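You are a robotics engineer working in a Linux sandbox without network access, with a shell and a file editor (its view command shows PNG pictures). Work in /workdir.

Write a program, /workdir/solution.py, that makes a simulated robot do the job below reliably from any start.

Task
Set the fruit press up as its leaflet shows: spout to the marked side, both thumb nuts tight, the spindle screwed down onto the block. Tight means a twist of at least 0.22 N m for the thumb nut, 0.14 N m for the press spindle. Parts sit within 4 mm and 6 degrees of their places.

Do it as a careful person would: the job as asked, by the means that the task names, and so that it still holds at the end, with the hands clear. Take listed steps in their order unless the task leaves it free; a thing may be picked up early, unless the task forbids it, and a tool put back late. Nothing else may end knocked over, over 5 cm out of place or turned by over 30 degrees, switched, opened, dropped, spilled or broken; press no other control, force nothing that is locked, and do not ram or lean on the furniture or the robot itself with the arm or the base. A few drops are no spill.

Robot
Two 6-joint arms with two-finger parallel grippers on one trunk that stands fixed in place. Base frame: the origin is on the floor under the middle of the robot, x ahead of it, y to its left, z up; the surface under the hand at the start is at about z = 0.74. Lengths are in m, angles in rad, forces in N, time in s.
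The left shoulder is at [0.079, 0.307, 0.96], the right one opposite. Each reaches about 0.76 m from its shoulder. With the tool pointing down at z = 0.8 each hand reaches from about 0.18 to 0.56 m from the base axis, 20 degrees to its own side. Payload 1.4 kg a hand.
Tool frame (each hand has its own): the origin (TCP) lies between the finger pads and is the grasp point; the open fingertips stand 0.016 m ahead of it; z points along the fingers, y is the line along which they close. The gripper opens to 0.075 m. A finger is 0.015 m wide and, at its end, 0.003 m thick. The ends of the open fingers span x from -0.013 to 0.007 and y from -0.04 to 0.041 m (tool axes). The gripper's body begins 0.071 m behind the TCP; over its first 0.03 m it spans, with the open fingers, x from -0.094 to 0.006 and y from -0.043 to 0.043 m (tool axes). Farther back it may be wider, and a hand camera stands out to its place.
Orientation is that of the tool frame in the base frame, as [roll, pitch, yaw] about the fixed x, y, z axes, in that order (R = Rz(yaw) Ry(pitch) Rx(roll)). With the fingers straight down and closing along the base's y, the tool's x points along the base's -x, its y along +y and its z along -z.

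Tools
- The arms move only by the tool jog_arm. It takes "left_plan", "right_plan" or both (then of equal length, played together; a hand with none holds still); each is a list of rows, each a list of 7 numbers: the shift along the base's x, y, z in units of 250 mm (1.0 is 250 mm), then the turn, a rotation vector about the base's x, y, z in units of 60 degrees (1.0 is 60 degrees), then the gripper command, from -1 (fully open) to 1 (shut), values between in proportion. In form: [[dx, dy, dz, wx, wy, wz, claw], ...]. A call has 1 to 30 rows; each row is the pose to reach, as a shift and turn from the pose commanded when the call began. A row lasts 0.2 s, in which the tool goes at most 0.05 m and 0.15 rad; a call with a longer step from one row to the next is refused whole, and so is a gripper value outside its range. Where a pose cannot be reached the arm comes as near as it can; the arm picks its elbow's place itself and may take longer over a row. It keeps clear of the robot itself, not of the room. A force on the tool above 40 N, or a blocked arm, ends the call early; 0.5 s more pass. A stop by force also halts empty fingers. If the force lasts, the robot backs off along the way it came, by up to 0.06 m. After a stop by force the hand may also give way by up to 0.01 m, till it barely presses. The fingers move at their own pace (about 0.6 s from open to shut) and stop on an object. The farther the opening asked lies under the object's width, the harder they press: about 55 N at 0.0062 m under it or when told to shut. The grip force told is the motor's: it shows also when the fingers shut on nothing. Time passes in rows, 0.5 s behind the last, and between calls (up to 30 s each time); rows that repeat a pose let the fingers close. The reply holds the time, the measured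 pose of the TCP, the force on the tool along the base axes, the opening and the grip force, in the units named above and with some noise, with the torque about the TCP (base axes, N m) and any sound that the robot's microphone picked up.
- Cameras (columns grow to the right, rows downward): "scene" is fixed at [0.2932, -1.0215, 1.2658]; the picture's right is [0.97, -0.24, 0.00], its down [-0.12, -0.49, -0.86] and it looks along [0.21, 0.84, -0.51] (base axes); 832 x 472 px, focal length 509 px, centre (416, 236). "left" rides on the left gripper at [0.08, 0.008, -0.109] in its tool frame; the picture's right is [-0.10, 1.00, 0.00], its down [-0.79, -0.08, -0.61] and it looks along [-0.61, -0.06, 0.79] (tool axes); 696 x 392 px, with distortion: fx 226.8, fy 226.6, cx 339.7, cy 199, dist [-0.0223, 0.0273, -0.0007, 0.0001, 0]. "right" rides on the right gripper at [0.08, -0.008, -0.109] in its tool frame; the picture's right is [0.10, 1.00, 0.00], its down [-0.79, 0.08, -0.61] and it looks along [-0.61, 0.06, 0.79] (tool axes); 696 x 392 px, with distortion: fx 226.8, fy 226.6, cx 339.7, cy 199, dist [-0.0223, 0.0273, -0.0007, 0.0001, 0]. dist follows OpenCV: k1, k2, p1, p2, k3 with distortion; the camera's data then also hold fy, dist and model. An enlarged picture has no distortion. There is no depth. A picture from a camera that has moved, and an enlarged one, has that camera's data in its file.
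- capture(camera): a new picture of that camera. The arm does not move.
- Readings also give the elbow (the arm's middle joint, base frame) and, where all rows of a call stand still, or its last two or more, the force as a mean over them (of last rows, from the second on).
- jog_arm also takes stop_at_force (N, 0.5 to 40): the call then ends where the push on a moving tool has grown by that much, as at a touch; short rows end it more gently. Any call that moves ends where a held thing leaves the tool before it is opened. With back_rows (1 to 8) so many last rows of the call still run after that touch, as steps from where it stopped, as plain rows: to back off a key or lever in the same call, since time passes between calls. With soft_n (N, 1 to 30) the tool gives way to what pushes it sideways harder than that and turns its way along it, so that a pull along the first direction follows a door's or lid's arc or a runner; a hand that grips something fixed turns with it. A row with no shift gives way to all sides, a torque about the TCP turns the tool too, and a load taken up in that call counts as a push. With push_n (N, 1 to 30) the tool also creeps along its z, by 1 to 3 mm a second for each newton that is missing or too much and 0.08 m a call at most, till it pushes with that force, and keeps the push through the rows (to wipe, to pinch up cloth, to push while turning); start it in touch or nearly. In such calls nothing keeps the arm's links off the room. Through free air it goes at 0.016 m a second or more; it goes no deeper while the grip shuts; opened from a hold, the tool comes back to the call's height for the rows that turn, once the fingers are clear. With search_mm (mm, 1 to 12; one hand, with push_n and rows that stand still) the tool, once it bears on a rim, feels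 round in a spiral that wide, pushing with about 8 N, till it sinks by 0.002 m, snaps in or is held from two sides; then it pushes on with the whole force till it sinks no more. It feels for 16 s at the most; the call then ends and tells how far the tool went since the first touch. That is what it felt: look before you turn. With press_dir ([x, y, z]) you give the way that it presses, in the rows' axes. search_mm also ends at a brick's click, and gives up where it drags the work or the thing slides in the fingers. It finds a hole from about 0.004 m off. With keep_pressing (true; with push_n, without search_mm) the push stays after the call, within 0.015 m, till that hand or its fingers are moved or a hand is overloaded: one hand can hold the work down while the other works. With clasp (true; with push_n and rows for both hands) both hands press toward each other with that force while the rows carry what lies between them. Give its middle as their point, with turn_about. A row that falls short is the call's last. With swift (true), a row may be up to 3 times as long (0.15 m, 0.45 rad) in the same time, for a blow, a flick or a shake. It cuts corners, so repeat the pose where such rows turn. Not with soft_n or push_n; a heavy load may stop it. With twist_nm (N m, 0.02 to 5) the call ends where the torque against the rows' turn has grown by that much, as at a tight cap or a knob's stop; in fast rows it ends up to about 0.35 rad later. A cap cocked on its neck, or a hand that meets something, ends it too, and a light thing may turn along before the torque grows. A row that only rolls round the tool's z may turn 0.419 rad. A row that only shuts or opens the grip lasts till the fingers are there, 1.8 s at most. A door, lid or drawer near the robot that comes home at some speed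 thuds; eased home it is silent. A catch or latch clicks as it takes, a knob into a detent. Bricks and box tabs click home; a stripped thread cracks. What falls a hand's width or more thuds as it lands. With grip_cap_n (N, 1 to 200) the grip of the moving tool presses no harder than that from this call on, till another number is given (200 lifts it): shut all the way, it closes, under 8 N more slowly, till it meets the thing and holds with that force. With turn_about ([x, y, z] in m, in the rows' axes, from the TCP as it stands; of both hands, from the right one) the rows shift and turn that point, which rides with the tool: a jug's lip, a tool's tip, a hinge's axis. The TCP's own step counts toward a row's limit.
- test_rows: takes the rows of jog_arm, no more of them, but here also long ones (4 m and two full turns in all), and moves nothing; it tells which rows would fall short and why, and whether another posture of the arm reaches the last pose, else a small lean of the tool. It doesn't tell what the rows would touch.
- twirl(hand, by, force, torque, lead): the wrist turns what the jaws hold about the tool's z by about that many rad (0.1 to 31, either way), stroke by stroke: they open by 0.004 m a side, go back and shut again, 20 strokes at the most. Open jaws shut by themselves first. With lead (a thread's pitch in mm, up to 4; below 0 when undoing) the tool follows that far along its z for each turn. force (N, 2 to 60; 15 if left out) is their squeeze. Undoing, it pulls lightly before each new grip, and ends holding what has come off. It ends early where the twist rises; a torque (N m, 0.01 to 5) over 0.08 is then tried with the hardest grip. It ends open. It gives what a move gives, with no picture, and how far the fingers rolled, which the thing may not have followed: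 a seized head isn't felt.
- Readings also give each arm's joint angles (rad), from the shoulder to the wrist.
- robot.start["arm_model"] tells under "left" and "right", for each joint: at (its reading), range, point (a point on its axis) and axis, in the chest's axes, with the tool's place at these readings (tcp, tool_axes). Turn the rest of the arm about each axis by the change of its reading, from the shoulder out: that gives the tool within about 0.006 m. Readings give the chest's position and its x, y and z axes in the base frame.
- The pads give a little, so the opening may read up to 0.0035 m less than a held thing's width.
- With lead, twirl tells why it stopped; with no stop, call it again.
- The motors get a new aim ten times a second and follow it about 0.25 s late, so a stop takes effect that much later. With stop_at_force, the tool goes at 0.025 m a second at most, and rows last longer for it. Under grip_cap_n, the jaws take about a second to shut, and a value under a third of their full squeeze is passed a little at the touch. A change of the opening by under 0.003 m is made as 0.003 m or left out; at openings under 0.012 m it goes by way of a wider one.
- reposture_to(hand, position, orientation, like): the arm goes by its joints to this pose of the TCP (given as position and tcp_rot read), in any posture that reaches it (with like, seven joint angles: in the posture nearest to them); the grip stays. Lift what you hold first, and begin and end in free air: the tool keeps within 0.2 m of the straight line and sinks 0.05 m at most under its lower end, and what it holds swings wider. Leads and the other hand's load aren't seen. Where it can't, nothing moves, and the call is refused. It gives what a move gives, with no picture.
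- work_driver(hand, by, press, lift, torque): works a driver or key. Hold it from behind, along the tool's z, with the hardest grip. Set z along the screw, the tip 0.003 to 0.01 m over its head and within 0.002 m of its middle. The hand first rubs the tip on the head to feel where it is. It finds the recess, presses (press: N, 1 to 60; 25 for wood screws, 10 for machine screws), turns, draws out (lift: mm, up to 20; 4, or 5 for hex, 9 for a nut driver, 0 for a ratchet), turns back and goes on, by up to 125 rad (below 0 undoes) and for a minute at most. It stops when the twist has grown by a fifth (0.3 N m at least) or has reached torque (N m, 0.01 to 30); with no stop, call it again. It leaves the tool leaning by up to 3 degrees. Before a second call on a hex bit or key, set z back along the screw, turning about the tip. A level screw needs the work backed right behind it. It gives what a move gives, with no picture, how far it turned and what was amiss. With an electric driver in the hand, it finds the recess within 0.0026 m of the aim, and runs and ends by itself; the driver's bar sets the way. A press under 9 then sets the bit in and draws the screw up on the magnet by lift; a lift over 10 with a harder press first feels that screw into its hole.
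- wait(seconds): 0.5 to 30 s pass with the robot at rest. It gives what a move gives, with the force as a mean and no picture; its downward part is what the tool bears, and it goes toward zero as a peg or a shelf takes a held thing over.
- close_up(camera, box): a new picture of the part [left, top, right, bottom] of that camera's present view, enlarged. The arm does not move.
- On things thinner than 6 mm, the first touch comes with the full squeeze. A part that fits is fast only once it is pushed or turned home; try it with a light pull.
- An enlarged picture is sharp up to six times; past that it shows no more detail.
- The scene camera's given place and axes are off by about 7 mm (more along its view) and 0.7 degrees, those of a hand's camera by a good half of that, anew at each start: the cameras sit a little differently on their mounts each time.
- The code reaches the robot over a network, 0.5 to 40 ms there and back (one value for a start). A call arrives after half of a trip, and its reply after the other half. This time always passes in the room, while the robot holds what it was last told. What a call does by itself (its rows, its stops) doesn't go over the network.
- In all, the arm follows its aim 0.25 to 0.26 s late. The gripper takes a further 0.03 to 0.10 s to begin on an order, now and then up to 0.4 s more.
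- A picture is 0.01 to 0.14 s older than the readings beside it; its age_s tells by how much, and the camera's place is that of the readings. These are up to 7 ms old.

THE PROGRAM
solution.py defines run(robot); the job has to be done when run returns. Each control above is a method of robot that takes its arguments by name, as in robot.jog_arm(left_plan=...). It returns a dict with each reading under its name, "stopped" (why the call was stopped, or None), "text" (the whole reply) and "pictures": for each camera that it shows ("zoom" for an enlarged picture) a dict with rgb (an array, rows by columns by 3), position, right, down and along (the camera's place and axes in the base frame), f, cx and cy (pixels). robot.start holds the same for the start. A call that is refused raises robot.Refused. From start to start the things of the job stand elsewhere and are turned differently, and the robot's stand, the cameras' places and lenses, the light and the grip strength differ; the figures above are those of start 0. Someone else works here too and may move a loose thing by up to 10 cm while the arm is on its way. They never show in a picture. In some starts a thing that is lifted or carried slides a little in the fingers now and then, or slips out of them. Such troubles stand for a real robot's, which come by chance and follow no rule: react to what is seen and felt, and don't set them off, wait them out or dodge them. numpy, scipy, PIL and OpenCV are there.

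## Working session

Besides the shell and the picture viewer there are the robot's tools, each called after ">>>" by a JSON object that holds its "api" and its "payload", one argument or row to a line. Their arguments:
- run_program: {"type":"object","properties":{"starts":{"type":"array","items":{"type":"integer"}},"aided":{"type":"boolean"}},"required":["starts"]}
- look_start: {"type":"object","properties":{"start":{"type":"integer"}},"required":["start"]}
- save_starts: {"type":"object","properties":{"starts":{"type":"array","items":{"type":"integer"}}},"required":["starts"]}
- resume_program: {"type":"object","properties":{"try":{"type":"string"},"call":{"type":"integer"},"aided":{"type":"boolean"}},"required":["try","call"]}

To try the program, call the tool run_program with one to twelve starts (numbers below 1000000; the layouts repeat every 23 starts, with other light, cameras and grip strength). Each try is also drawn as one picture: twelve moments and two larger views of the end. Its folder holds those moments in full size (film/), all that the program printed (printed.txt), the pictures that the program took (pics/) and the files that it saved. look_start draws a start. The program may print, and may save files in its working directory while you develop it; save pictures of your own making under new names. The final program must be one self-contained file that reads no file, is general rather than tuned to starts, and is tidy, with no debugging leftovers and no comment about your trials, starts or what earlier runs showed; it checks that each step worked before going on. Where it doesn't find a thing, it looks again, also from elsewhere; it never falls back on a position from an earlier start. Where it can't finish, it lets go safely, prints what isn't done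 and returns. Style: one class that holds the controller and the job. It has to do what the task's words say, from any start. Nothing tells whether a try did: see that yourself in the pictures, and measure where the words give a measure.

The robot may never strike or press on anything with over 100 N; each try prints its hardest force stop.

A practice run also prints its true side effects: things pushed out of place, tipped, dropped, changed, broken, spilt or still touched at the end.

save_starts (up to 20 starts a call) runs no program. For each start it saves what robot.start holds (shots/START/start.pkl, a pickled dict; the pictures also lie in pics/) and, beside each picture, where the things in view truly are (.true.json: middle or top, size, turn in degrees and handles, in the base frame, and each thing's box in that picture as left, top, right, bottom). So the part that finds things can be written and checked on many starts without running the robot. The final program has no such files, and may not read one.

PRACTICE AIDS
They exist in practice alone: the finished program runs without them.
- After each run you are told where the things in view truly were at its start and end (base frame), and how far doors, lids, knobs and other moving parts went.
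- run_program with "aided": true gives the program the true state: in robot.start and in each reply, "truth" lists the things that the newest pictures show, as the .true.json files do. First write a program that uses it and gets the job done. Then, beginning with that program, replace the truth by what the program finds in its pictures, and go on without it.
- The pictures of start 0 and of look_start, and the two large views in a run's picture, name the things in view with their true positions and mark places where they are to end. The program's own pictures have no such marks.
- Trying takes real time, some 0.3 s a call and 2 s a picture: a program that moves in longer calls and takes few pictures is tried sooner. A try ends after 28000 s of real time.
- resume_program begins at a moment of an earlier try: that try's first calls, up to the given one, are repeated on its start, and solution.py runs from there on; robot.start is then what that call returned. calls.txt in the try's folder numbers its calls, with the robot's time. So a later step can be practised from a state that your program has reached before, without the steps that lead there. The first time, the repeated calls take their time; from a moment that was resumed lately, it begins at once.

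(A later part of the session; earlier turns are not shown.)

```bash
cd /workdir; ls runs/045_start1028/pics | tail -130 | tr '\n' ' '; grep -n "def " solution.py
```

```text
426_zoom.json 426_zoom.png 443_zoom.json 443_zoom.png 444_zoom.json 444_zoom.png 445_zoom.json 445_zoom.png 446_zoom.json 446_zoom.png 448_zoom.json 448_zoom.png 449_zoom.json 449_zoom.png 455_zoom.json 455_zoom.png 456_zoom.json 456_zoom.png 457_zoom.json 457_zoom.png 458_zoom.json 458_zoom.png 460_zoom.json 460_zoom.png 461_zoom.json 461_zoom.png 470_zoom.json 470_zoom.png 471_zoom.json 471_zoom.png 472_zoom.json 472_zoom.png 473_zoom.json 473_zoom.png 476_zoom.json 476_zoom.png 477_zoom.json 477_zoom.png 481_zoom.json 481_zoom.png 482_zoom.json 482_zoom.png 484_zoom.json 484_zoom.png 485_zoom.json 485_zoom.png 486_zoom.json 486_zoom.png 489_zoom.json 489_zoom.png 491_zoom.json 491_zoom.png 500_zoom.json 500_zoom.png 508_zoom.json 508_zoom.png 509_zoom.json 509_zoom.png 510_zoom.json 510_zoom.png 512_zoom.json 512_zoom.png 513_zoom.json 513_zoom.png 522_zoom.json 522_zoom.png 523_zoom.json 523_zoom.png 524_zoom.json 524_zoom.png 525_zoom.json 525_zoom.png 527_zoom.json 527_zoom.png 528_zoom.json 528_zoom.png 589_zoom.json 589_zoom.png 590_zoom.json 590_zoom.png 591_zoom.json 591_zoom.png 592_zoom.json 592_zoom.png 594_zoom.json 594_zoom.png 595_zoom.json 595_zoom.png 598_zoom.json 598_zoom.png 600_zoom.json 600_zoom.png 611_zoom.json 611_zoom.png 616_zoom.json 616_zoom.png 621_zoom.json 621_zoom.png 627_zoom.json 627_zoom.png 634_zoom.json 634_zoom.png 646_zoom.json 646_zoom.png 653_zoom.json 653_zoom.png 655_zoom.json 655_zoom.png 658_zoom.json 658_zoom.png 661_zoom.json 661_zoom.png 663_zoom.json 663_zoom.png 666_zoom.json 666_zoom.png 670_zoom.json 670_zoom.png 671_zoom.json 671_zoom.png 672_zoom.json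 672_zoom.png 673_zoom.json 673_zoom.png 676_zoom.json 676_zoom.png 677_zoom.json 677_zoom.png 680_zoom.json 680_zoom.png 27:def shift(x=0.0, y=0.0, z=0.0):
34:def turn(axis, angle):
43:def rigid(rotation, position):
49:def apply(pose, points):
53:def nudge(pose, delta):
59:def gap(start, end):
65:def blend(start, end, count):
69:def yaw_of(pose):
73:def heading_of(tool):
78:def lean_of(pose):
82:def wrap(angle, period=2 * PI):
86:def unit(vectors):
90:def carried(covariance, lever):
97:def spread(across, up, lean, yaw):
103:def ring(radius, z, count, place=EYE, arc=(0, 2 * PI), lobes=0.0):
110:def line(start, end, count, place=EYE):
116:def tube(radius, low, high, count=0, place=EYE, bore=-1.0):
121:def hull(corners):
127:def box(low, high, counts=None):
139:def skin(solid):
157:def shape(parts, pad=0.0):
167:def distance(form, points):
183:def hidden(form, eye, points, pad):
206:def contours(form, eye):
228:def frame_shape():
239:def pan_shape():
253:def basket_shape():
261:def plate_shape():
268:def spindle_shape():
276:def leaflet_shape():
326:def finger(side):
334:def fingertips():
360:def jaw_bodies(tool, gape):
364:def camera_mount(hand):
368:def shoulder(hand):
372:def links(hand, joints):
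381:def solve(hand, tool):
397:def slack(joints):
402:def levers(frames):
409:def pinch(point, heading, tilt):
414:def sagged(hand, joints, errors):
419:def stand(hand, errors):
423:def true_links(hand, joints, errors):
428:def clearance(movers, obstacles, floor=TABLE_Z):
442:def lazy_path(lengths, passable):
466:def features(rgb):
472:def project(picture, points):
477:def sample(image, pixels):
481:def in_view(picture, pixels):
485:def blocked(bodies, eye, points, pad=0.001):
497:def outline(picture, form, pose, bodies):
509:def crossings(picture, pixels, normals, reach):
521:def edge_tensor(picture, blur):
532:def edge_fits(picture, blur, pixels, normals):
539:def slide(picture, form, pose, bodies, reach):
557:def match(pictures, form, guess, doubt, bodies=(), reach=0.0, widths=FROM_AFAR[1:], start=None):
590:def seek(picture, form, guess, doubt, bodies, reach, tries=8, enough=0.66):
600:def recognise(picture, form, guesses, doubt, bodies, reach, finalists=4):
608:def by_spout(picture, pan, bodies):
620:def by_face(picture, block):
630:def make_out(picture, name, guess, doubt, bodies, reach, tries, enough=0.66):
639:def convincing(name, score):
644:def patches(colours, seen, tone, size):
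653:def lettering(picture, frame):
685:def standing(name, point, rest):
694:def shown(picture, form, pose, bodies):
716:def grips(poses, width, penalty=0.0):
721:def wall_grips(radius, z, bearings, width):
726:def beam_grips():
737:def towing_hooks():
755:def post_grips():
761:def spindle_grips():
772:def block_grips():
780:def handling(name, choices, turns, on, at, depth):
788:def squeezed(name, pose):
821:def turning_grip(name, point, heading, tilt):
836:    def __init__(self, robot):
854:    def read_pose(self, hand):
858:    def joints(self, hand):
861:    def tool(self, hand, joints=None):
864:    def joints_for(self, hand, tools):
870:    def mount(self, hand):
873:    def camera(self, hand):
876:    def arm(self, hand, joints=None, gape=None, load=None):
885:    def things(self, *without):
889:    def obstacles(self, hand, *without):
897:    def lose(self, hand):
902:    def play(self, hand, path, gapes=None, **options):
934:    def paced(self, hand, corners, pace, obstacles=None):
948:    def glide(self, hand, goal, pace=0.4, **options):
953:    def settle(self, hand, goal, tolerance=0.0006):
968:    def relax(self, hand):
976:    def jaws(self, hand, gape, **options):
980:    def waypoints(self, hand, ends):
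996:    def route(self, hand, goal, margin, widening):
1004:        def fits(joints):
1011:        def passable(a, b):
1030:    def travel(self, hand, goal, margin=MARGIN):
1044:    def park(self, hand):
1050:    def picture(self, hand, point=None, radius=None):
1065:    def screens(self, hand, *without):
1075:    def view(self, hand, name, pose, unlike=(), beside=(), margin=0.03, with_frame=False):
1101:    def find_fingers(self, hand):
1112:    def sight(self, hand, slop):
1123:    def add_sight(self, hand, picture, seen, covariance):
1132:    def calibrate(self):
1138:        def unpack(values):
1142:        def misses(values):
1160:    def learn_arm(self, hand):
1171:    def close_look(self, hand, name, pose, slop=0.012):
1175:    def look(self, hand, name, reach=0.015, lean=0.006, wholly=False):
1191:    def bearing(self, hand):
1200:    def gauge(self, name, guess, hands, doubt):
1218:    def spots(self, hand, picture, name):
1236:    def fits_in(self, name, pose, *without):
1243:    def claim(self, name, pose, score):
1254:    def scan(self, hand, names):
1271:    def spot_frame(self, hand):
1290:    def lookouts(self, hands=SIDE):
1298:    def nearer_first(self, pose):
1301:    def tour(self, poses):
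1309:    def inspect(self, name, lean=0.006):
1322:    def find(self, *names):
1345:    def review(self, names):
1368:    def find_frame(self):
1388:    def stance_costs(self, hand, part, poses, rise):
1405:    def seat_costs(self, hand, part, seats):
1422:    def seat_of(self, name):
1428:    def free_spots(self, name, rest, count):
1435:    def in_hand(self, hand):
1440:    def choose_grip(self, name, spare):
1453:    def choose_tow(self):
1472:    def choose_draw(self):
1487:    def choose_stop(self, hand):
1512:    def choose_end(self, hand):
1527:    def holder(self, name):
1530:    def close_in(self, part, hand, goal):
1548:    def tow(self, hand, goal, pull, end):
1562:    def draw(self, hand, goal):
1581:    def take(self, name):
1607:    def spot_load(self, hand):
1620:    def check_hold(self, hand):
1627:    def held_at(self, hand, seen):
1635:    def tool_for(self, hand, pose):
1639:    def sunk(self, hand):
1645:    def carry(self, hand, tool):
1652:    def let_go(self, hand):
1660:    def put_down(self, hand, spot):
1671:    def put_back(self, hand):
1679:    def watchers(self, hand, name, pose, eyes, beside=()):
1687:    def line_up(self, hand, goal, eyes, beside):
1703:    def lower(self, hand, seat, start):
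1705:        def height():
1708:        def lead():
1728:    def insert(self, hand, seat):
1748:    def seated(self, name):
1758:    def square(self, name):
1763:    def back_off(self, hand):
1772:    def set_aside(self, hand):
1780:    def recover(self, name, mishaps):
1799:    def install(self, name):
1829:    def sweep(self, name):
1853:    def twist(self, hand, point):
1858:    def swing(self, hand, name, point, tilt, heading, sink=0.0, **options):
1866:    def grip_point(self, hand, name, wholly=False):
1875:    def cinch(self, hand, point, thread, friction):
1887:    def screw(self, name):
1935:    def insist(self, step, *arguments):
1944:    def withdraw(self):
1954:    def survey(self):
1962:    def work(self):
1981:def run(robot):
```

```bash
cd /workdir; sed -n 1,26p solution.py; sed -n 276,460p solution.py
```

```text
"""Sets the fruit press up: pan, basket, plate, block, beam, thumb nuts, spindle.

The hand cameras find each part by matching its outline. The press frame serves as the
reference that corrects the arms' readings. One hand works while the other one watches.
Poses are 4 x 4 matrices in the base frame; a part's origin is the middle of its foot.
"""
from itertools import product

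import cv2
import numpy as np
from numpy.linalg import inv, norm
from scipy.optimize import least_squares
from scipy.sparse import csr_matrix
from scipy.sparse.csgraph import dijkstra
from scipy.spatial import ConvexHull
from scipy.spatial.transform import Rotation

PI = np.pi
EYE = np.eye(4)
TABLE_Z = 0.74
SIDE = {"left": 1, "right": -1}
OTHER = {"left": "right", "right": "left"}


# Poses. All of these also take stacks of poses.

def leaflet_shape():
    page = np.array([(-0.21, 0, 0), (0.21, 0, 0), (0.21, 0.13, 0.267), (-0.21, 0.13, 0.267)])
    edges = [line(page[index - 1], page[index], count)[0] for index, count in enumerate((40, 70, 40, 30))]
    return shape(hull([*page, (-0.21, 0.25, 0), (0.21, 0.25, 0)]) + edges)


SHAPES = {
    "frame": frame_shape(),
    "pan": pan_shape(),
    "basket": basket_shape(),
    "plate": plate_shape(),
    "block": shape(tube(0.0238, 0, 0.0307, 12) + ring(0.024, 0.0307, 50) + ring(0.0237, 0, 50)
                   + ring(0.0238, 0.0158, 30) + ring(0.011, 0.0319, 40) + ring(0.0135, 0, 40)),
    "beam": shape(box((-0.1078, -0.0178, 0), (0.1078, 0.0178, BEAM_TOP), (36, 10, 5))
                  + ring(0.0051, BEAM_TOP, 20, shift(x=-POST_X)) + ring(0.0051, BEAM_TOP, 20, shift(x=POST_X))
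                  + ring(0.0142, 0.022, 30) + ring(0.0054, 0.022, 20)),
    "nut": shape(tube(0.0171, 0.008, 0.0218, 10) + tube(0.0103, 0, 0.008, 8) + ring(0.0103, 0, 30)
                 + ring(0.0055, 0.0218, 16) + ring(0.0168, 0.0218, 56, lobes=0.00066)
                 + ring(0.0168, 0.008, 56, lobes=0.00066)),
    "spindle": spindle_shape(),
    "rest": shape(box((-0.075, -0.025, 0), (0.075, 0.025, 0.0414), (40, 14, 12))),
    "leaflet": leaflet_shape(),
}
SPOUT = SHAPES["pan"]["points"][:, 1] < -0.067
SHAPES["spout"] = dict(SHAPES["pan"], points=SHAPES["pan"]["points"][SPOUT], tangents=SHAPES["pan"]["tangents"][SPOUT],
                       solids=[solid[:6] + (0,) if solid[0] == "tube" else solid for solid in SHAPES["pan"]["solids"]])
SHAPES["nut 1"] = SHAPES["nut 2"] = SHAPES["nut"]

# The poses in which things rest on the table around the origin. A block that fell may lie on its side or its head.
RESTING = {name: EYE[None] for name in SHAPES}
RESTING["spindle"] = shift(z=0.008) @ turn("x", np.radians([85])) @ shift(z=-0.048)
RESTING["block"] = shift(z=[0.0157, 0.0238, 0.0157]) @ turn("x", np.array([0, PI / 2, PI])) @ shift(z=-0.0157)


# The arm. Joints: base, shoulder, elbow, wrist pitch, wrist swing, roll.

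LINKS = (("z", (0.02, 0, 0)), ("y", (0, 0, 0.264)), ("y", (-0.06, 0, 0.245)),
         ("y", (0, 0, 0.074)), ("x", (0, 0, 0)), ("z", (0.044, 0, 0.1663)))
STRAIGHT = np.arctan2(0.06, 0.245)
STIFF_ELBOW = STRAIGHT + 0.37  # straighter than this, the joints' friction reads as a large force
LOWEST = np.array([-2.5, -1.536, STRAIGHT, -1.536, -1.45, -2.059])
HIGHEST = np.array([2.5, 2.059, 3.054, 1.536, 1.45, 2.059])
# An arm's errors: six zero errors, six sags, the shift and turn of its stand, the turn of its camera.
USUAL_ERRORS = np.array([0] * 6 + [0, 0.03, -0.02, 0.09, 0.07, 0] + [0, 0, 0, 0, -0.015, 0] + [0] * 3)
ERROR_SPREAD = np.array([0.003, 0.015, 0.02, 0.07, 0.04, 0.05, 0.001, 0.015, 0.03, 0.05, 0.07, 0.001,
                         0.015, 0.007, 0.007, 0.006, 0.009, 0.007, 0.007, 0.007, 0.007])
FULL_GAPE = 0.075
PINCH = np.array([-0.001, 0, 0.009])


def finger(side):
    tip = [(0.006, 0, 0.016), (-0.004, 0, 0.016), (0.006, 0.0035, 0.016), (-0.004, 0.003, 0.016)]
    knee = [(0.007, 0, -0.0145), (-0.034, 0, -0.0145), (0.007, 0.0074, -0.0145), (-0.034, 0.007, -0.0145)]
    root = [(0.007, 0.003, -0.066), (0.007, 0.027, -0.066), (0.007, 0.022, -0.05), (-0.094, 0, -0.066),
            (-0.094, 0.018, -0.066), (-0.094, 0, -0.046), (-0.094, 0.018, -0.046), (-0.045, 0.027, -0.066)]
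    return shape(hull(np.multiply(tip + knee, [1, side, 1])) + hull(np.multiply(knee + root, [1, side, 1])))


def fingertips():
    """The outlines of the open fingers as the hand's camera sees them."""
    strokes = [((0.006, 0.0035, 0.015), (0.007, 0.00735, -0.0145), 20),
               ((0.007, 0.00735, -0.0145), (0.007, 0.0133, -0.03), 12),
               ((-0.0025, 0, 0.015), (-0.0209, 0, -0.005), 16),
               ((0.006, 0.0007, 0.016), (0.006, 0.0023, 0.016), 4)]
    return shape([edge for side in (-1, 1) for start, end, count in strokes
                  for edge in line(start, end, count, np.diag([1, side, 1, 1]) @ shift(y=FULL_GAPE / 2))])


FINGERS = {side: finger(side) for side in (-1, 1)}
FINGERTIPS = fingertips()
ARM_SHAPES = {
    1: shape(tube(0.038, 0.06, 0.29)),
    2: shape(tube(0.035, 0.02, 0.27, place=shift(x=-0.06)) + tube(0.038, -0.03, 0.28, place=turn("y", -STRAIGHT))),
    3: shape(tube(0.036, -0.04, 0.06) + tube(0.038, -0.115, -0.02, place=shift(z=0.07) @ ACROSS)),
    6: shape(box((-0.094, -0.043, -0.086), (0.006, 0.043, -0.06)) + tube(0.03, -0.2, -0.075, place=shift(x=-0.044))
             + tube(0.018, -0.125, -0.075, place=shift(x=-0.086))
             + tube(0.008, -0.02, 0.065, place=shift(z=-0.116) @ ACROSS), pad=0.004),
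}
CAMERA_SHAPE = shape(box((-0.015, -0.014, -0.026), (0.015, 0.014, 0.001)), pad=0.004)
GRIPPER, BARE_ARM, LOAD = slice(3, 6), slice(0, 7), slice(7, None)
TRUNK = shape(box((-0.08, -0.46, 0.8), (0.183, 0.46, 0.868)) + tube(0.035, 0.8, 1.6, place=shift(x=-0.02)))
WALL = shape(box((-3, 0, -3), (3, 3, 3)))


def jaw_bodies(tool, gape):
    return [(form, tool @ shift(y=side * gape / 2)) for side, form in FINGERS.items()]


def camera_mount(hand):
    return turn("z", 0.0976 * SIDE[hand]) @ shift(x=0.0805, z=-0.109) @ turn("y", -0.6588) @ turn("z", PI / 2)


def shoulder(hand):
    return shift(0.06, 0.3 * SIDE[hand], 0.96)


def links(hand, joints):
    """The frames of the six joints and of the tool."""
    pose, frames = shoulder(hand), []
    for index, (axis, reach) in enumerate(LINKS):
        frames.append(pose @ turn(axis, joints[..., index]))
        pose = frames[-1] @ shift(*reach)
    return frames + [pose]


def solve(hand, tool):
    """The joint angles for a tool pose; the elbow comes out straight where it is out of reach."""
    wrist = apply(tool, -np.array(LINKS[5][1]))[..., 0, :] - shoulder(hand)[:3, 3]
    base = np.arctan2(wrist[..., 1], wrist[..., 0])
    axes = turn("z", -base) @ tool
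    pitch = np.arctan2(axes[..., 0, 2], axes[..., 2, 2]) % (2 * PI)
    out = np.hypot(wrist[..., 0], wrist[..., 1]) - 0.02 - 0.074 * np.sin(pitch)
    up = wrist[..., 2] - 0.074 * np.cos(pitch)
    upper, fore = 0.264, np.hypot(0.06, 0.245)
    bend = np.arccos(np.clip((out ** 2 + up ** 2 - upper ** 2 - fore ** 2) / (2 * upper * fore), -1, 1))
    lift = np.arctan2(out, up) - np.arctan2(fore * np.sin(bend), upper + fore * np.cos(bend))
    elbow = bend + STRAIGHT
    return np.stack([base, lift, elbow, pitch - lift - elbow, -np.arcsin(np.clip(axes[..., 1, 2], -1, 1)),
                     np.arctan2(axes[..., 1, 0], axes[..., 1, 1])], -1)


def slack(joints):
    """How far an arm is from its joints' ends and from being stretched, where it can't be steered."""
    return np.minimum(np.minimum(joints - LOWEST, HIGHEST - joints).min(-1), 0.45 * (joints[..., 2] - STRAIGHT) ** 2)


def levers(frames):
    """The lever of the hand's weight about each joint."""
    weight = apply(frames[5], (0, 0, 0.04))[..., 0, :]
    return np.stack([-np.cross(frame[..., :3, "xyz".index(axis)], weight - frame[..., :3, 3])[..., 2]
                     for frame, (axis, _) in zip(frames, LINKS)], -1)


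def pinch(point, heading, tilt):
    """The tool pose that pinches a point, jaws level, the fingers tilted toward the heading."""
    return shift(*point) @ turn("z", heading) @ turn("y", PI - np.asarray(tilt)) @ shift(*-PINCH)


def sagged(hand, joints, errors):
    """By how much the joints stand off their readings: zero errors, and sag under the hand's weight."""
    return errors[:6] + errors[6:12] * levers(links(hand, joints))


def stand(hand, errors):
    return nudge(shoulder(hand), errors[12:18]) @ inv(shoulder(hand))


def true_links(hand, joints, errors):
    """The frames of the joints and of the tool where they truly are at these readings."""
    return stand(hand, errors) @ np.array(links(hand, joints + sagged(hand, joints, errors)))


def clearance(movers, obstacles, floor=TABLE_Z):
    """The room (up to 0.06) that shapes have among obstacles, for each of their stacked poses."""
    points = np.concatenate([apply(poses, form["balls"][:, :3]) for form, poses in movers], -2)
    radii = np.concatenate([form["balls"][:, 3] for form, _ in movers])
    room = np.minimum(points[..., 2] - floor, 0.06 + radii)
    squares = np.einsum("...i,...i", points, points)
    for form, pose in obstacles:
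        middle = apply(pose, form["middle"])[0]
        near = squares - 2 * points @ middle + middle @ middle < (form["radius"] + 0.06 + radii) ** 2
        if near.any():
            room[near] = np.minimum(room[near], distance(form, apply(inv(pose), points[near])))
    return (room - radii).min(-1)


def lazy_path(lengths, passable):
    """The shortest way from node 0 to node 1 whose edges are all passable, or None."""
    checked = set()
    while True:
        total, previous = dijkstra(csr_matrix(lengths), indices=1, return_predecessors=True)
        if np.isinf(total[0]):
            return None
        path = [0]
        while path[-1] != 1:
            path.append(previous[path[-1]])
        fresh = [edge for edge in zip(path, path[1:]) if edge not in checked]
        barred = [edge for edge in fresh if not passable(*edge)]
        if not barred:
            return path
        checked.update(fresh)
        for a, b in barred:
            lengths[a, b] = lengths[b, a] = 0
```

```bash
cd /workdir; sed -n 708,1200p solution.py
```

```text
DRAW = 0.035  # how far a post is drawn where the frame stands at the end of the arms' reach
WELL_IN = 0.013  # from this depth on, a seat guides its part
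HOOK_SPOTS = (-0.085, -0.065, -0.04, 0.04, 0.065, 0.085)
# Costs in planning: of a grip that only serves to fetch a part, and of a stop on the table for a new grip.
ROUGH, DETOUR = 1.5, 3.5
EXITS = unit(np.array([(0, 0, 1), (0, -0.6, 0.8), (0, -0.9, 0.4), (0, -1, 0)]))[:, None] * np.arange(9)[:, None] * 0.02


def grips(poses, width, penalty=0.0):
    """Tool poses in a part's axes, each with the width between the jaws and a cost."""
    return [(pose, width, penalty) for pose in poses]


def wall_grips(radius, z, bearings, width):
    return [grip for bearing in np.radians(bearings) for side in (-1, 1)
            for grip in grips(turn("z", bearing) @ pinch((radius, 0, z), side * PI / 2, TILTS[2:]), width)]


def beam_grips():
    """Level grips across the beam, and grips that lean outward to fetch it from afar."""
    level = [grip for x in (-0.06, -0.045, -0.03, -0.015, 0, 0.02, 0.04)
             for grip in grips(pinch((x, 0, 0.012), 0, TILTS), 0.036, 300 * x * x)]
    leaning = []
    for x, lean in product((-0.06, -0.03, 0, 0.03, 0.06), np.radians([-12, -7, 7, 12])):
        poses = shift(x, 0, 0.008 + 0.03 * abs(lean)) @ turn("x", lean) @ pinch((0, 0, 0), 0, TILTS[1:8:2])
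        leaning += grips(poses, 0.036, ROUGH + 8 * abs(lean) + 300 * x * x)
    return level + leaning


def towing_hooks():
    """Poses at which the shut fingers reach over the beam and down behind it, on the side of its y."""
    angles = np.radians([(skew, tilt, roll) for skew in range(-60, 61, 15)
                         for tilt, roll in ((30, 0), (40, 0), (50, 0), *product((40, 45, 50, 55), (-90, 90)))])
    poses = pinch((0, 0, 0), PI / 2 + angles[:, 0], angles[:, 1]) @ turn("z", angles[:, 2])
    poses = shift(z=0.004 - clearance(jaw_bodies(poses, 0), [], 0)) @ poses
    hooks = []
    for x in HOOK_SPOTS:
        ways = shift(x, np.arange(0.026, 0.062, 0.002))[:, None] @ poses
        bodies = jaw_bodies(ways, 0) + [(ARM_SHAPES[6], ways), (CAMERA_SHAPE, ways @ camera_mount("left"))]
        free = clearance(bodies, [(SHAPES["beam"], EYE)], -1) > 0.005
        for index in np.flatnonzero(free.any(0)):
            pose = ways[np.argmax(free[:, index]), index]
            if abs(x - 0.025 * pose[0, 2]) < 0.095:
                hooks.append((pose, 0, abs(angles[index, 2])))
    return hooks


def post_grips():
    """Grips on the frame's posts from the near side, so low that a pull doesn't tip it."""
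    return [grip for x, heading in product((-POST_X, POST_X), np.radians(range(60, 121, 15)))
            for grip in grips(pinch((x, 0, 0.07), heading, np.radians([60, 65])), 0.025)]


def spindle_grips():
    """Grips on the shank, and grips on the handle to fetch it from afar."""
    tilts = np.radians([-105, -90, -75, -60, -50, -40, 60, 70, 80, 90, 100, 110, 120, 130, 140])
    shank = shift(z=0.047) @ turn("z", np.radians([[75], [90], [105]])) @ pinch((0, 0, 0), 0, tilts)
    shank, handle = shank.reshape(-1, 4, 4), []
    for way, x, skew in product((0, PI), (-0.021, 0.021), (-0.4, 0, 0.4)):
        place = shift(z=BAR_Z) @ turn("x", -PI / 2) @ turn("z", way) @ shift(x, 0, 0.003) @ turn("z", skew)
        handle += grips(place @ pinch((0, 0, 0), 0, TILTS[4:]), 0.013, ROUGH + 4 * abs(skew))
    return grips(shank, 0.012) + grips(shank @ shift(z=-0.002), 0.012, 0.8) + handle


def block_grips():
    """Grips from above. For a tumbled block: steep ones that tip it a quarter turn, and ones on its faces."""
    steep = [(0.018, 50, ROUGH), (0.024, -40, ROUGH), (0.013, -130, 3 * DETOUR), (0.007, 140, 3 * DETOUR)]
    faces = shift(z=0.0157) @ turn("x", np.array([-PI, PI]) / 2) @ pinch((0, 0, 0), 0, 0)
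    return (grips(pinch((0, 0, 0.02), 0, TILTS), 0.048) + grips(faces, 0.031, 3 * DETOUR)
            + [(pinch((0, 0, z), 0, np.radians(tilt)), 0.048, penalty) for z, tilt, penalty in steep])


def handling(name, choices, turns, on, at, depth):
    """How a part is handled: its grips, the turns that leave it alike, what it sits on, where, and how deep in."""
    poses, widths, penalties = (np.array(column) for column in zip(*choices))
    return dict(name=name, grips=poses, widths=widths, penalties=penalties, gape=min(widths.max() + 0.02, FULL_GAPE),
                turns=turns, seatings=ANY_WAY if name == "spindle" else turns, on=on, at=at, depth=depth,
                spare=1.0, roll=0.4)


def squeezed(name, pose):
    """A part's pose in the tool's axes once the flat jaws have turned it to fit them."""
    by_handle = name == "spindle" and apply(inv(pose), PINCH)[0, 2] > 0.07
    by_faces = name == "block" and abs(pose[1, 2]) > 0.7
    for axis in (0, 2) if name == "beam" else (0,) if by_handle else (0, 1) if by_faces else (2,):
        spin = -np.arcsin(pose[1, axis]) * unit(np.cross(pose[:3, axis], (0, 1, 0)))
        pose = nudge(shift(*PINCH), np.r_[0, 0, 0, spin]) @ shift(*-PINCH) @ pose
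    return pose


NUT_GRIPS = grips(pinch((0, 0, 0.0155), 0, TILTS), 0.033)
PARTS = {part["name"]: part for part in (
    handling("pan", wall_grips(0.0645, 0.0145, range(-60, 241, 15), 0.003), ONE_WAY, "frame", shift(z=0.026), 0.011),
    handling("basket", wall_grips(0.0476, 0.076, [0], 0.007), ANY_WAY, "pan", shift(z=0.03), 0.018),
    handling("plate", grips(pinch((0, 0, 0.0235), 0, TILTS), 0.025), ANY_WAY, "basket", shift(z=0.092), 0.023),
    handling("block", block_grips(), ANY_WAY, "plate", shift(z=0.104), 0.016),
    handling("beam", beam_grips(), EITHER_WAY, "frame", shift(z=0.156), 0.034),
    handling("nut 1", NUT_GRIPS, ANY_WAY, "frame", shift(-POST_X, 0, 0.186), 0.006),
    handling("nut 2", NUT_GRIPS, ANY_WAY, "frame", shift(POST_X, 0, 0.186), 0.006),
    handling("spindle", spindle_grips(), EITHER_WAY, "beam", shift(z=0.148), 0.03),
)}
DRAWING = handling("frame", post_grips(), ONE_WAY, "frame", EYE, 0)
TOWING = dict(handling("beam", towing_hooks(), EITHER_WAY, "frame", EYE, 0), gape=0.0, spare=1.6, roll=1.0)

# How the threaded parts are turned: where to pinch them, how far down they run, the twist that counts as tight
# (with a margin for the joints' friction), the steps of the last turn, and the strokes' lengths in 5 degree units.
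NUT_THREAD = dict(grip=0.017, deeper=0.004, ahead=0.01, travel=0.0087, pitch=0.0015, gape=0.053, twist=0.42,
                  step=0.055, steps=23, spans=(15, 18, 22, 26, 30))
SPINDLE_THREAD = dict(grip=BAR_Z, deeper=0.008, ahead=0, travel=0.012, pitch=0.003, gape=FULL_GAPE, twist=0.32,
                      step=0.028, steps=18, spans=(21,))
THREADS = {"nut 1": NUT_THREAD, "nut 2": NUT_THREAD, "spindle": SPINDLE_THREAD}


def turning_grip(name, point, heading, tilt):
    """The tool pose for turning a part, set so that the slanted fingers reach as far past its axis as before it."""
    thread = THREADS[name]
    ahead = shift(x=thread["ahead"] * (np.asarray(tilt) - 0.5))
    return shift(*point) @ turn("z", heading) @ ahead @ pinch((0, 0, 0), 0, tilt) @ shift(z=thread["deeper"])


MARGIN = 0.02
ROW_UNITS = np.repeat([0.25, PI / 3], 3)
EFFORT = np.array([0.5, 0.4, 0.35, 0.25, 0.2, 0.25])


class Press:
    """The controller of both arms and the job of setting the press up."""

    def __init__(self, robot):
        self.robot, self.reading = robot, robot.start
        self.random = np.random.default_rng(0)
        self.places, self.lost = {}, {}  # where things are, and where missing ones were last
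        self.scores, self.sights, self.letterings = {}, [], []
        self.bench = shift(0.5, 0, TABLE_Z) @ turn("z", -PI / 2)  # the middle of the work area: ahead, then the frame
        self.fence = (0.25, STUD_TOP)  # how far back and how low an arm may go where things aren't known yet
        self.held, self.worker = dict.fromkeys(SIDE), None  # each hand's part with its pose in the tool's axes
        self.pickup = None  # the poses of the tool and of the part when that was taken
        self.gape = dict.fromkeys(SIDE, FULL_GAPE)
        self.errors = dict.fromkeys(SIDE, USUAL_ERRORS)
        self.lenses = {hand: robot.start["pictures"][hand] for hand in SIDE}
        self.mounts = {hand: camera_mount(hand) for hand in SIDE}
        self.first_joints = {hand: self.joints(hand) for hand in SIDE}
        self.aims = {hand: self.read_pose(hand) for hand in SIDE}

    # Where the arms are.

    def read_pose(self, hand):
        spin = Rotation.from_euler("xyz", self.reading[hand + "_tcp_rot"])
        return rigid(spin.as_matrix(), self.reading[hand + "_position"])

    def joints(self, hand):
        return solve(hand, self.read_pose(hand))

    def tool(self, hand, joints=None):
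        return true_links(hand, self.joints(hand) if joints is None else joints, self.errors[hand])[-1]

    def joints_for(self, hand, tools):
        """The joint readings at which the tool truly stands at these poses."""
        errors = self.errors[hand]
        joints = solve(hand, inv(stand(hand, errors)) @ tools)
        return joints - sagged(hand, joints - sagged(hand, joints, errors), errors)

    def mount(self, hand):
        return nudge(EYE, np.r_[0, 0, 0, self.errors[hand][18:]]) @ self.mounts[hand]

    def camera(self, hand):
        return self.tool(hand) @ self.mount(hand)

    def arm(self, hand, joints=None, gape=None, load=None):
        """The shapes and poses of upper arm, forearm, wrist, hand, both fingers, camera and what is held."""
        frames = true_links(hand, self.joints(hand) if joints is None else joints, self.errors[hand])
        gape = self.reading[hand + "_grip_width"] if gape is None else gape
        load = load or self.held[hand]
        bodies = [(form, frames[index]) for index, form in ARM_SHAPES.items()]
        bodies += jaw_bodies(frames[-1], gape) + [(CAMERA_SHAPE, frames[-1] @ self.mounts[hand])]
        return bodies + ([(SHAPES[load[0]], frames[-1] @ load[1])] if load else [])

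    def things(self, *without):
        bodies = [(SHAPES[name], pose) for name, pose in self.places.items() if name not in without]
        return bodies + [(TRUNK, EYE)]

    def obstacles(self, hand, *without):
        """What a moving arm keeps clear of: things, the other arm, and the fence around and over the bench."""
        back, top = self.fence
        walls = [shift(y=back), *turn("z", np.array([-PI, PI]) / 2) @ shift(y=0.75), shift(z=top) @ turn("x", -PI / 2)]
        return self.things(*without) + self.arm(OTHER[hand]) + [(WALL, self.bench @ wall) for wall in walls]

    # Moving.

    def lose(self, hand):
        if self.held[hand]:
            name, pose = self.held[hand]
            self.lost[name], self.held[hand] = self.tool(hand) @ pose, None

    def play(self, hand, path, gapes=None, **options):
        """Sends an arm through joint angles, one row each. Tells whether a rising twist ended the move."""
        poses = links(hand, path)[-1]
        gapes = np.broadcast_to(self.gape[hand] if gapes is None else gapes, len(poses))
        for first in range(0, len(poses), 29):
            part = slice(first, first + 29)
            before = self.read_pose(hand)
            rows = np.c_[gap(before, poses[part]) / ROW_UNITS, 1 - 2 * gapes[part] / FULL_GAPE]
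            if norm(rows[0, :3]) > 0.19 or norm(rows[0, 3:6]) > 0.135:
                rows = np.vstack([np.r_[rows[0, :6] / 2, rows[0, 6]], rows])
            self.gape[hand] = gapes[part][-1]
            try:
                self.reading = self.robot.jog_arm(**{hand + "_plan": rows.tolist()}, **options)
            except self.robot.Refused as refusal:
                raise InterruptedError(str(refusal)) from refusal
            reached = self.read_pose(hand) if "out of reach" in self.reading["text"] else poses[part][-1]
            self.aims[hand] = nudge(self.aims[hand], gap(before, reached))
            if self.reading["stopped"]:
                self.aims[hand] = self.read_pose(hand)
                if "torque grew" in self.reading["stopped"]:
                    return True
                if "left the tool" in self.reading["stopped"]:
                    self.lose(hand)
                raise InterruptedError(self.reading["stopped"])
            for side, load in self.held.items():
                if load and self.reading[side + "_grip_width"] < PARTS[load[0]]["widths"].min() / 4:
                    self.lose(side)
                    raise InterruptedError(f"the {load[0]} is not in the fingers")
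            if hand == self.worker and "the other arm" in self.reading["text"]:
                self.park(OTHER[hand])
        return False

    def paced(self, hand, corners, pace, obstacles=None):
        """Rows along a path of joint angles, easing in and out, and slower where obstacles are near."""
        fine = np.vstack([np.linspace(a, b, 30) for a, b in zip(corners, corners[1:])])
        tools = links(hand, fine)[-1]
        steps = gap(tools[:-1], tools[1:])
        rows = np.max([norm(steps[:, :3], axis=1) / 0.04, norm(steps[:, 3:], axis=1) / 0.125,
                       abs(np.diff(fine, axis=0)).max(1) / 0.2], 0)
        if obstacles:
            rows /= np.clip(clearance(self.arm(hand, fine[1:]), obstacles) / 0.04, 0.3, 1)
        rows = np.r_[0, np.cumsum(rows + 1e-9)] / pace
        count = np.arange(1, int(rows[-1]) + 4)
        marks = np.cumsum(np.minimum(np.minimum(count, count[::-1]), 2.5))
        return np.stack([np.interp(marks / marks[-1] * rows[-1], rows, column) for column in fine.T], -1)

    def glide(self, hand, goal, pace=0.4, **options):
        """Moves the tool in a straight line."""
        corners = self.joints_for(hand, blend(self.tool(hand), goal, 8))
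        return self.play(hand, self.paced(hand, corners, pace), **options)

    def settle(self, hand, goal, tolerance=0.0006):
        """Takes up what friction has left between the tool and its goal, asking for less as the tries go on."""
        lead = np.zeros(3)
        for limit in np.maximum(tolerance, [0, 0, 0, 0.0008, 0.0011, 0.0014, 0.0018, 0.0022]):
            miss = gap(self.tool(hand), goal)
            if norm(miss[:3]) < limit and norm(miss[3:]) < 15 * limit:
                return
            lead += miss[:3]
            if norm(lead) > (0.08 if self.held[hand] else 0.03):
                raise InterruptedError(f"something holds the {hand} hand up")
            if norm(miss[:3]) > 0.004 or norm(miss[3:]) > 0.04:
                self.glide(hand, goal, 0.2)
            else:
                self.play(hand, self.joints_for(hand, goal)[None])

    def relax(self, hand):
        """Takes back the lead that the command has gained on the tool, under a load or against a stop."""
        now = self.read_pose(hand)
        lead = gap(self.aims[hand], now)
        size = max(norm(lead[:3]) / 0.02, norm(lead[3:]) / 0.1)
        if size > 0.15:
            self.play(hand, solve(hand, nudge(now, np.linspace(0.25, 1, 4)[:, None] * lead / max(size, 1))))

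    def jaws(self, hand, gape, **options):
        self.play(hand, np.tile(self.joints(hand), (2, 1)), gape, **options)
        return self.reading[hand + "_grip_width"]

    def waypoints(self, hand, ends):
        """Poses to pass through on a way: above and short of its ends, and scattered about."""
        axis = shift(*shoulder(hand)[:2, 3])
        tools = []
        for end in inv(axis) @ self.tool(hand, ends):
            tools.append(rigid(np.eye(3), EXITS[:, 1:].reshape(-1, 3) @ self.bench[:3, :3].T) @ end)
            bearing, out = np.arctan2(end[1, 3], end[0, 3]), np.hypot(end[0, 3], end[1, 3])
            level = turn("z", -bearing) @ end
            back, up = (grid.ravel() for grid in np.meshgrid([0, 0.04, 0.09, 0.15], [0.02, 0.05, 0.09, 0.14, 0.2]))
            tools.append(turn("z", bearing) @ shift(x=-back, z=up) @ level)
            swing, reach, height, twist = self.random.uniform((-1, 0.2, 0.82, -1.4), (1, 0.55, 1.08, 1.4), (200, 4)).T
            twisted = rigid((turn("z", twist) @ level)[:, :3, :3], np.tile(level[:3, 3], (200, 1)))
            tools.append(turn("z", bearing + swing) @ shift(x=reach - out, z=height - end[2, 3]) @ twisted)
        joints = self.joints_for(hand, axis @ np.vstack(tools))
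        return joints[slack(joints) > 0.08]

    def route(self, hand, goal, margin, widening):
        """Joint angles to pass through to a goal, or None. The room kept widens from that at its ends to the margin."""
        obstacles = self.obstacles(hand)
        gape = max(self.gape[hand], self.reading[hand + "_grip_width"])
        ends = np.array([self.joints(hand), goal])
        rooms = clearance(self.arm(hand, ends, gape), obstacles)
        tips = self.tool(hand, ends)[:, :3, 3]

        def fits(joints):
            bodies = self.arm(hand, joints, gape)
            away = norm(bodies[GRIPPER][0][1][:, None, :3, 3] - tips, axis=2)
            need = np.minimum(np.minimum(0.8 * rooms, rooms) - 0.002 + widening * away, margin).min(1)
            upright = not self.held[hand] or self.held[hand][0] == "spindle" or bodies[-1][1][:, 2, 2] > upright_limit
            return (clearance(bodies, obstacles) >= need) & upright

        def passable(a, b):
            return fits(np.linspace(a, b, int(norm((b - a) * EFFORT) / 0.011) + 3)).all()

        upright_limit = self.arm(hand, ends)[-1][1][:, 2, 2].min() - 0.07
        if passable(*ends):
            return ends
        nodes = self.waypoints(hand, ends)
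        nodes = np.vstack([ends, nodes[fits(nodes)]])
        lengths = norm((nodes[:, None] - nodes) * EFFORT, axis=2) + 0.002
        near = lengths <= np.sort(lengths, axis=1)[:, [min(14, len(nodes) - 1)]]
        path = lazy_path(lengths * (near | near.T), lambda a, b: passable(nodes[a], nodes[b]))
        if path is None:
            return None
        corners = [0]
        while corners[-1] != 1:
            later = path[path.index(corners[-1]) + 1:]
            corners.append(next((b for b in later[:0:-1] if passable(nodes[corners[-1]], nodes[b])), later[0]))
        return nodes[corners]

    def travel(self, hand, goal, margin=MARGIN):
        """Takes an arm to joint angles. Tells whether it got there."""
        routes = (self.route(hand, goal, margin, widening) for widening in (0.15, 0.05, 0.02, 0.005))
        corners = next((route for route in routes if route is not None), None)
        if corners is None:
            return False
        legs = zip(corners, corners[1:]) if self.held[hand] else [corners]
        for leg in legs:
            rows = self.paced(hand, leg, 0.75 if self.held[hand] else 1.0, self.things())
            self.play(hand, np.vstack([rows, leg[-1]]))
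            if self.held[hand]:
                self.settle(hand, self.tool(hand, leg[-1]), 0.003)
        return True

    def park(self, hand):
        goal = np.array([0.15 * SIDE[hand], -0.55, 2.05, 1.35, 0, 0])
        return abs(self.joints(hand) - goal).max() < 0.1 or self.travel(hand, goal)

    # Seeing.

    def picture(self, hand, point=None, radius=None):
        """A picture of a hand's camera, enlarged around a point if one is given."""
        lens, pose = self.lenses[hand], self.camera(hand)
        size = np.array(lens["rgb"].shape[1::-1])
        middle, half = size / 2, size / 2
        if point is not None:
            local = apply(inv(pose), point)[0]
            depth = max(local[2], 0.02)
            half = half * np.clip(radius * lens["f"] * norm(local) / depth ** 2 / half[1], 1 / 6, 1)
            middle = np.clip(local[:2] / depth * lens["f"] + [lens["cx"], lens["cy"]], half, size - half)
        edges = np.r_[middle - half, middle + half].round().astype(int).tolist()
        shot = self.robot.close_up(camera=hand, box=edges)["pictures"]["zoom"]
        return dict(rgb=shot["rgb"], features=features(shot["rgb"]), tensors={}, f=shot["f"], pose=pose,
                    centre=np.array([shot["cx"], shot["cy"]]) - 0.5)

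    def screens(self, hand, *without):
        """What may hide a thing from this hand's camera."""
        bodies = self.things(*without)
        for side in SIDE:
            arm = self.arm(side)
            bodies += arm[GRIPPER if side == hand else BARE_ARM]
            if self.held[side] and self.held[side][0] not in without:
                bodies += arm[LOAD]
        return bodies

    def view(self, hand, name, pose, unlike=(), beside=(), margin=0.03, with_frame=False):
        """Takes a hand's camera to where it sees a thing well, unlike the given eyes, and clear of beside."""
        form = SHAPES[name]
        point = apply(pose, form["middle"])[0]
        nearest = max(0.2, 2.2 * form["radius"])
        if with_frame:
            point, nearest = (point + 2 * apply(self.places["frame"], (0, 0, 0.09))[0]) / 3, 0.3
        low, high = (nearest, -PI, 0.4, -0.5, 0.3, -0.4), (nearest + 0.25, PI, 1.35, 0.5, 0.5, 0.4)
        far, bearing, down, roll, up, aside = self.random.uniform(low, high, (5000, 6)).T
        cameras = (shift(*point) @ turn("z", bearing) @ turn("y", PI / 2 + down) @ turn("z", PI / 2 + roll)
                   @ shift(z=-far) @ turn("x", -up) @ turn("y", aside))
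        joints = self.joints_for(hand, cameras @ inv(self.mount(hand)))
        costs = norm((joints - self.joints(hand)) * EFFORT, axis=1) + 2 * far + 0.5 * abs(down - 0.85)
        for eye in unlike:
            costs += 1.5 * np.exp(-(1 - abs(unit(cameras[:, :3, 3] - point) @ unit(eye - point))) / 0.2)
        order = np.flatnonzero(slack(joints) > 0.08)
        order = order[np.argsort(costs[order])[:240]]
        others = self.things(name) + self.arm(OTHER[hand]) + list(beside)
        arms = self.arm(hand, joints[order])
        apart = clearance(arms, self.arm(OTHER[hand]) + list(beside), 0) > 0.058
        order = order[apart & (clearance(arms, self.obstacles(hand) + [(form, pose)]) > margin)][:50]
        points = apply(pose, form["points"][::len(form["points"]) // 40])
        for index in order:
            costs[index] += 1.5 * blocked(others, cameras[index, :3, 3], points).mean()
        return any(self.travel(hand, joints[index]) for index in order[np.argsort(costs[order])[:4]])

    def find_fingers(self, hand):
        """Measures how the camera sits on its mount, from where it sees the open fingertips."""
        picture = self.picture(hand, apply(self.tool(hand), (0, 0, 0.006))[0], 0.036)
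        picture["pose"] = mount = self.mounts[hand]
        guesses = shift(*np.outer(mount[:3, 2], np.linspace(-0.009, 0.009, 7)))
        tips, _, score = max((match([picture], FINGERTIPS, guess, spread(0.004, 0.004, 0.002, 0.002), reach=0.012)
                              for guess in guesses), key=lambda fit: fit[2])
        if score > 0.62:
            self.mounts[hand] = shift(*-tips[:3, 3]) @ mount
        return score

    def sight(self, hand, slop):
        """Looks at the frame, and corrects the arms' readings by what is seen. Tells whether it was made out."""
        picture = self.picture(hand, apply(self.bench, (0, 0, 0.08))[0], 0.13 + 0.01 * slop)
        doubt = carried(slop ** 2 * spread(0.005, 0.005, 0.015, 0.015), (self.bench - picture["pose"])[:3, 3])
        bodies = self.screens(hand, "frame")
        seen, covariance, score = seek(picture, SHAPES["frame"], self.bench, doubt, bodies, 0.025 * slop, 16 * slop)
        if score < 0.58 or shown(picture, SHAPES["frame"], seen, bodies) < 0.6:
            return False
        self.add_sight(hand, picture, seen, covariance)
        return True

    def add_sight(self, hand, picture, seen, covariance):
        covariance = covariance + carried(spread(0.0006, 0.0006, 0.0016, 0.0016), (seen - picture["pose"])[:3, 3])
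        self.sights.append((hand, self.joints(hand), inv(picture["pose"]) @ seen, inv(np.linalg.cholesky(covariance))))
        self.calibrate()
        face = apply(seen, [(-0.07, -0.08, 0.0135), (0.07, -0.08, 0.0135)])
        facing = unit(face[0] - picture["pose"][:3, 3]) @ seen[:3, 1]
        if in_view(picture, project(picture, face)).all() and facing > 0.35:
            self.letterings.append(lettering(picture, seen))

    def calibrate(self):
        """Fits both arms' errors and the frame's place to all the sights of the frame."""
        frame, count = self.places["frame"], len(ERROR_SPREAD)
        groups = {hand: [np.array(column) for column in zip(*(s[1:] for s in self.sights if s[0] == hand))]
                  for hand in SIDE}

        def unpack(values):
            errors = dict(zip(SIDE, USUAL_ERRORS + values[3:].reshape(2, count) * ERROR_SPREAD))
            return nudge(frame, np.r_[values[:2], 0, 0, 0, values[2]] * 0.1), errors

        def misses(values):
            place, errors = unpack(values)
            result = [values]
            for hand, first in self.first_joints.items():
                drift = true_links(hand, first, errors[hand])[-1] - links(hand, first)[-1]
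                result.append(drift[:3, 3] / 0.006)
                if groups[hand]:
                    joints, seen, weights = groups[hand]
                    mount = nudge(EYE, np.r_[0, 0, 0, errors[hand][18:]]) @ self.mounts[hand]
                    cameras = true_links(hand, joints, errors[hand])[-1] @ mount
                    result.append((weights @ gap(place, cameras @ seen)[..., None]).ravel())
            return np.concatenate(result)

        start = np.r_[0, 0, 0, np.ravel([(self.errors[hand] - USUAL_ERRORS) / ERROR_SPREAD for hand in SIDE])]
        fit = least_squares(misses, start, loss="soft_l1", f_scale=2.5, max_nfev=10)
        self.bench, self.errors = unpack(fit.x)
        self.places["frame"] = self.bench

    def learn_arm(self, hand):
        """Views the frame from several sides, so that the arm's errors become known."""
        eyes, count = [], 0
        for _ in range(12):
            self.view(hand, "frame", self.bench, eyes, margin=0.04)
            eyes.append(self.camera(hand)[:3, 3])
            count += self.sight(hand, 1 if count else 2)
            if count == 5:
                return self.park(hand)
        raise RuntimeError("the press frame can't be made out")

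    def close_look(self, hand, name, pose, slop=0.012):
        form = SHAPES[name]
        return self.picture(hand, apply(pose, form["middle"])[0], form["radius"] + slop)

    def look(self, hand, name, reach=0.015, lean=0.006, wholly=False):
        """Finds a part near its known place. Tells whether it is there and, wholly, whether its turn shows too."""
        guess, bodies = self.places[name], self.screens(hand, name)
        spin = 0.3 if "nut" in name or name == "spindle" and wholly and guess[2, 2] > 0.9 else 0.08
        doubt = spread(0.6 * reach, 0.002 + 0.03 * lean, max(lean, 0.08 * (name == "spindle")), spin)
        picture = self.close_look(hand, name, guess, reach)
        pose, _, score = make_out(picture, name, guess, doubt, bodies, reach, 8 + int(100 * lean))
        if not convincing(name, score):
            return False
        if wholly and name == "block" and name in self.lost:
            pose = by_face(picture, pose)
        if pose is None:
            return False
        self.places[name] = pose
        return not (wholly and name == "pan" and by_spout(picture, pose, bodies) is None)

    def bearing(self, hand):
        """The move from a camera's reckoned place to where the frame shows it to be, with its covariance."""
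        frame = self.places["frame"]
        picture = self.picture(hand, apply(frame, (0, 0, 0.095))[0], 0.135)
        doubt = carried(spread(0.003, 0.003, 0.006, 0.006), frame[:3, 3] - picture["pose"][:3, 3])
        bodies = self.screens(hand, "frame")
        seen, covariance, score = seek(picture, SHAPES["frame"], frame, doubt, bodies, 0.008, 3, 0.6)
        return (frame @ inv(seen), covariance) if score > 0.45 else (EYE, doubt)

    def gauge(self, name, guess, hands, doubt):
```

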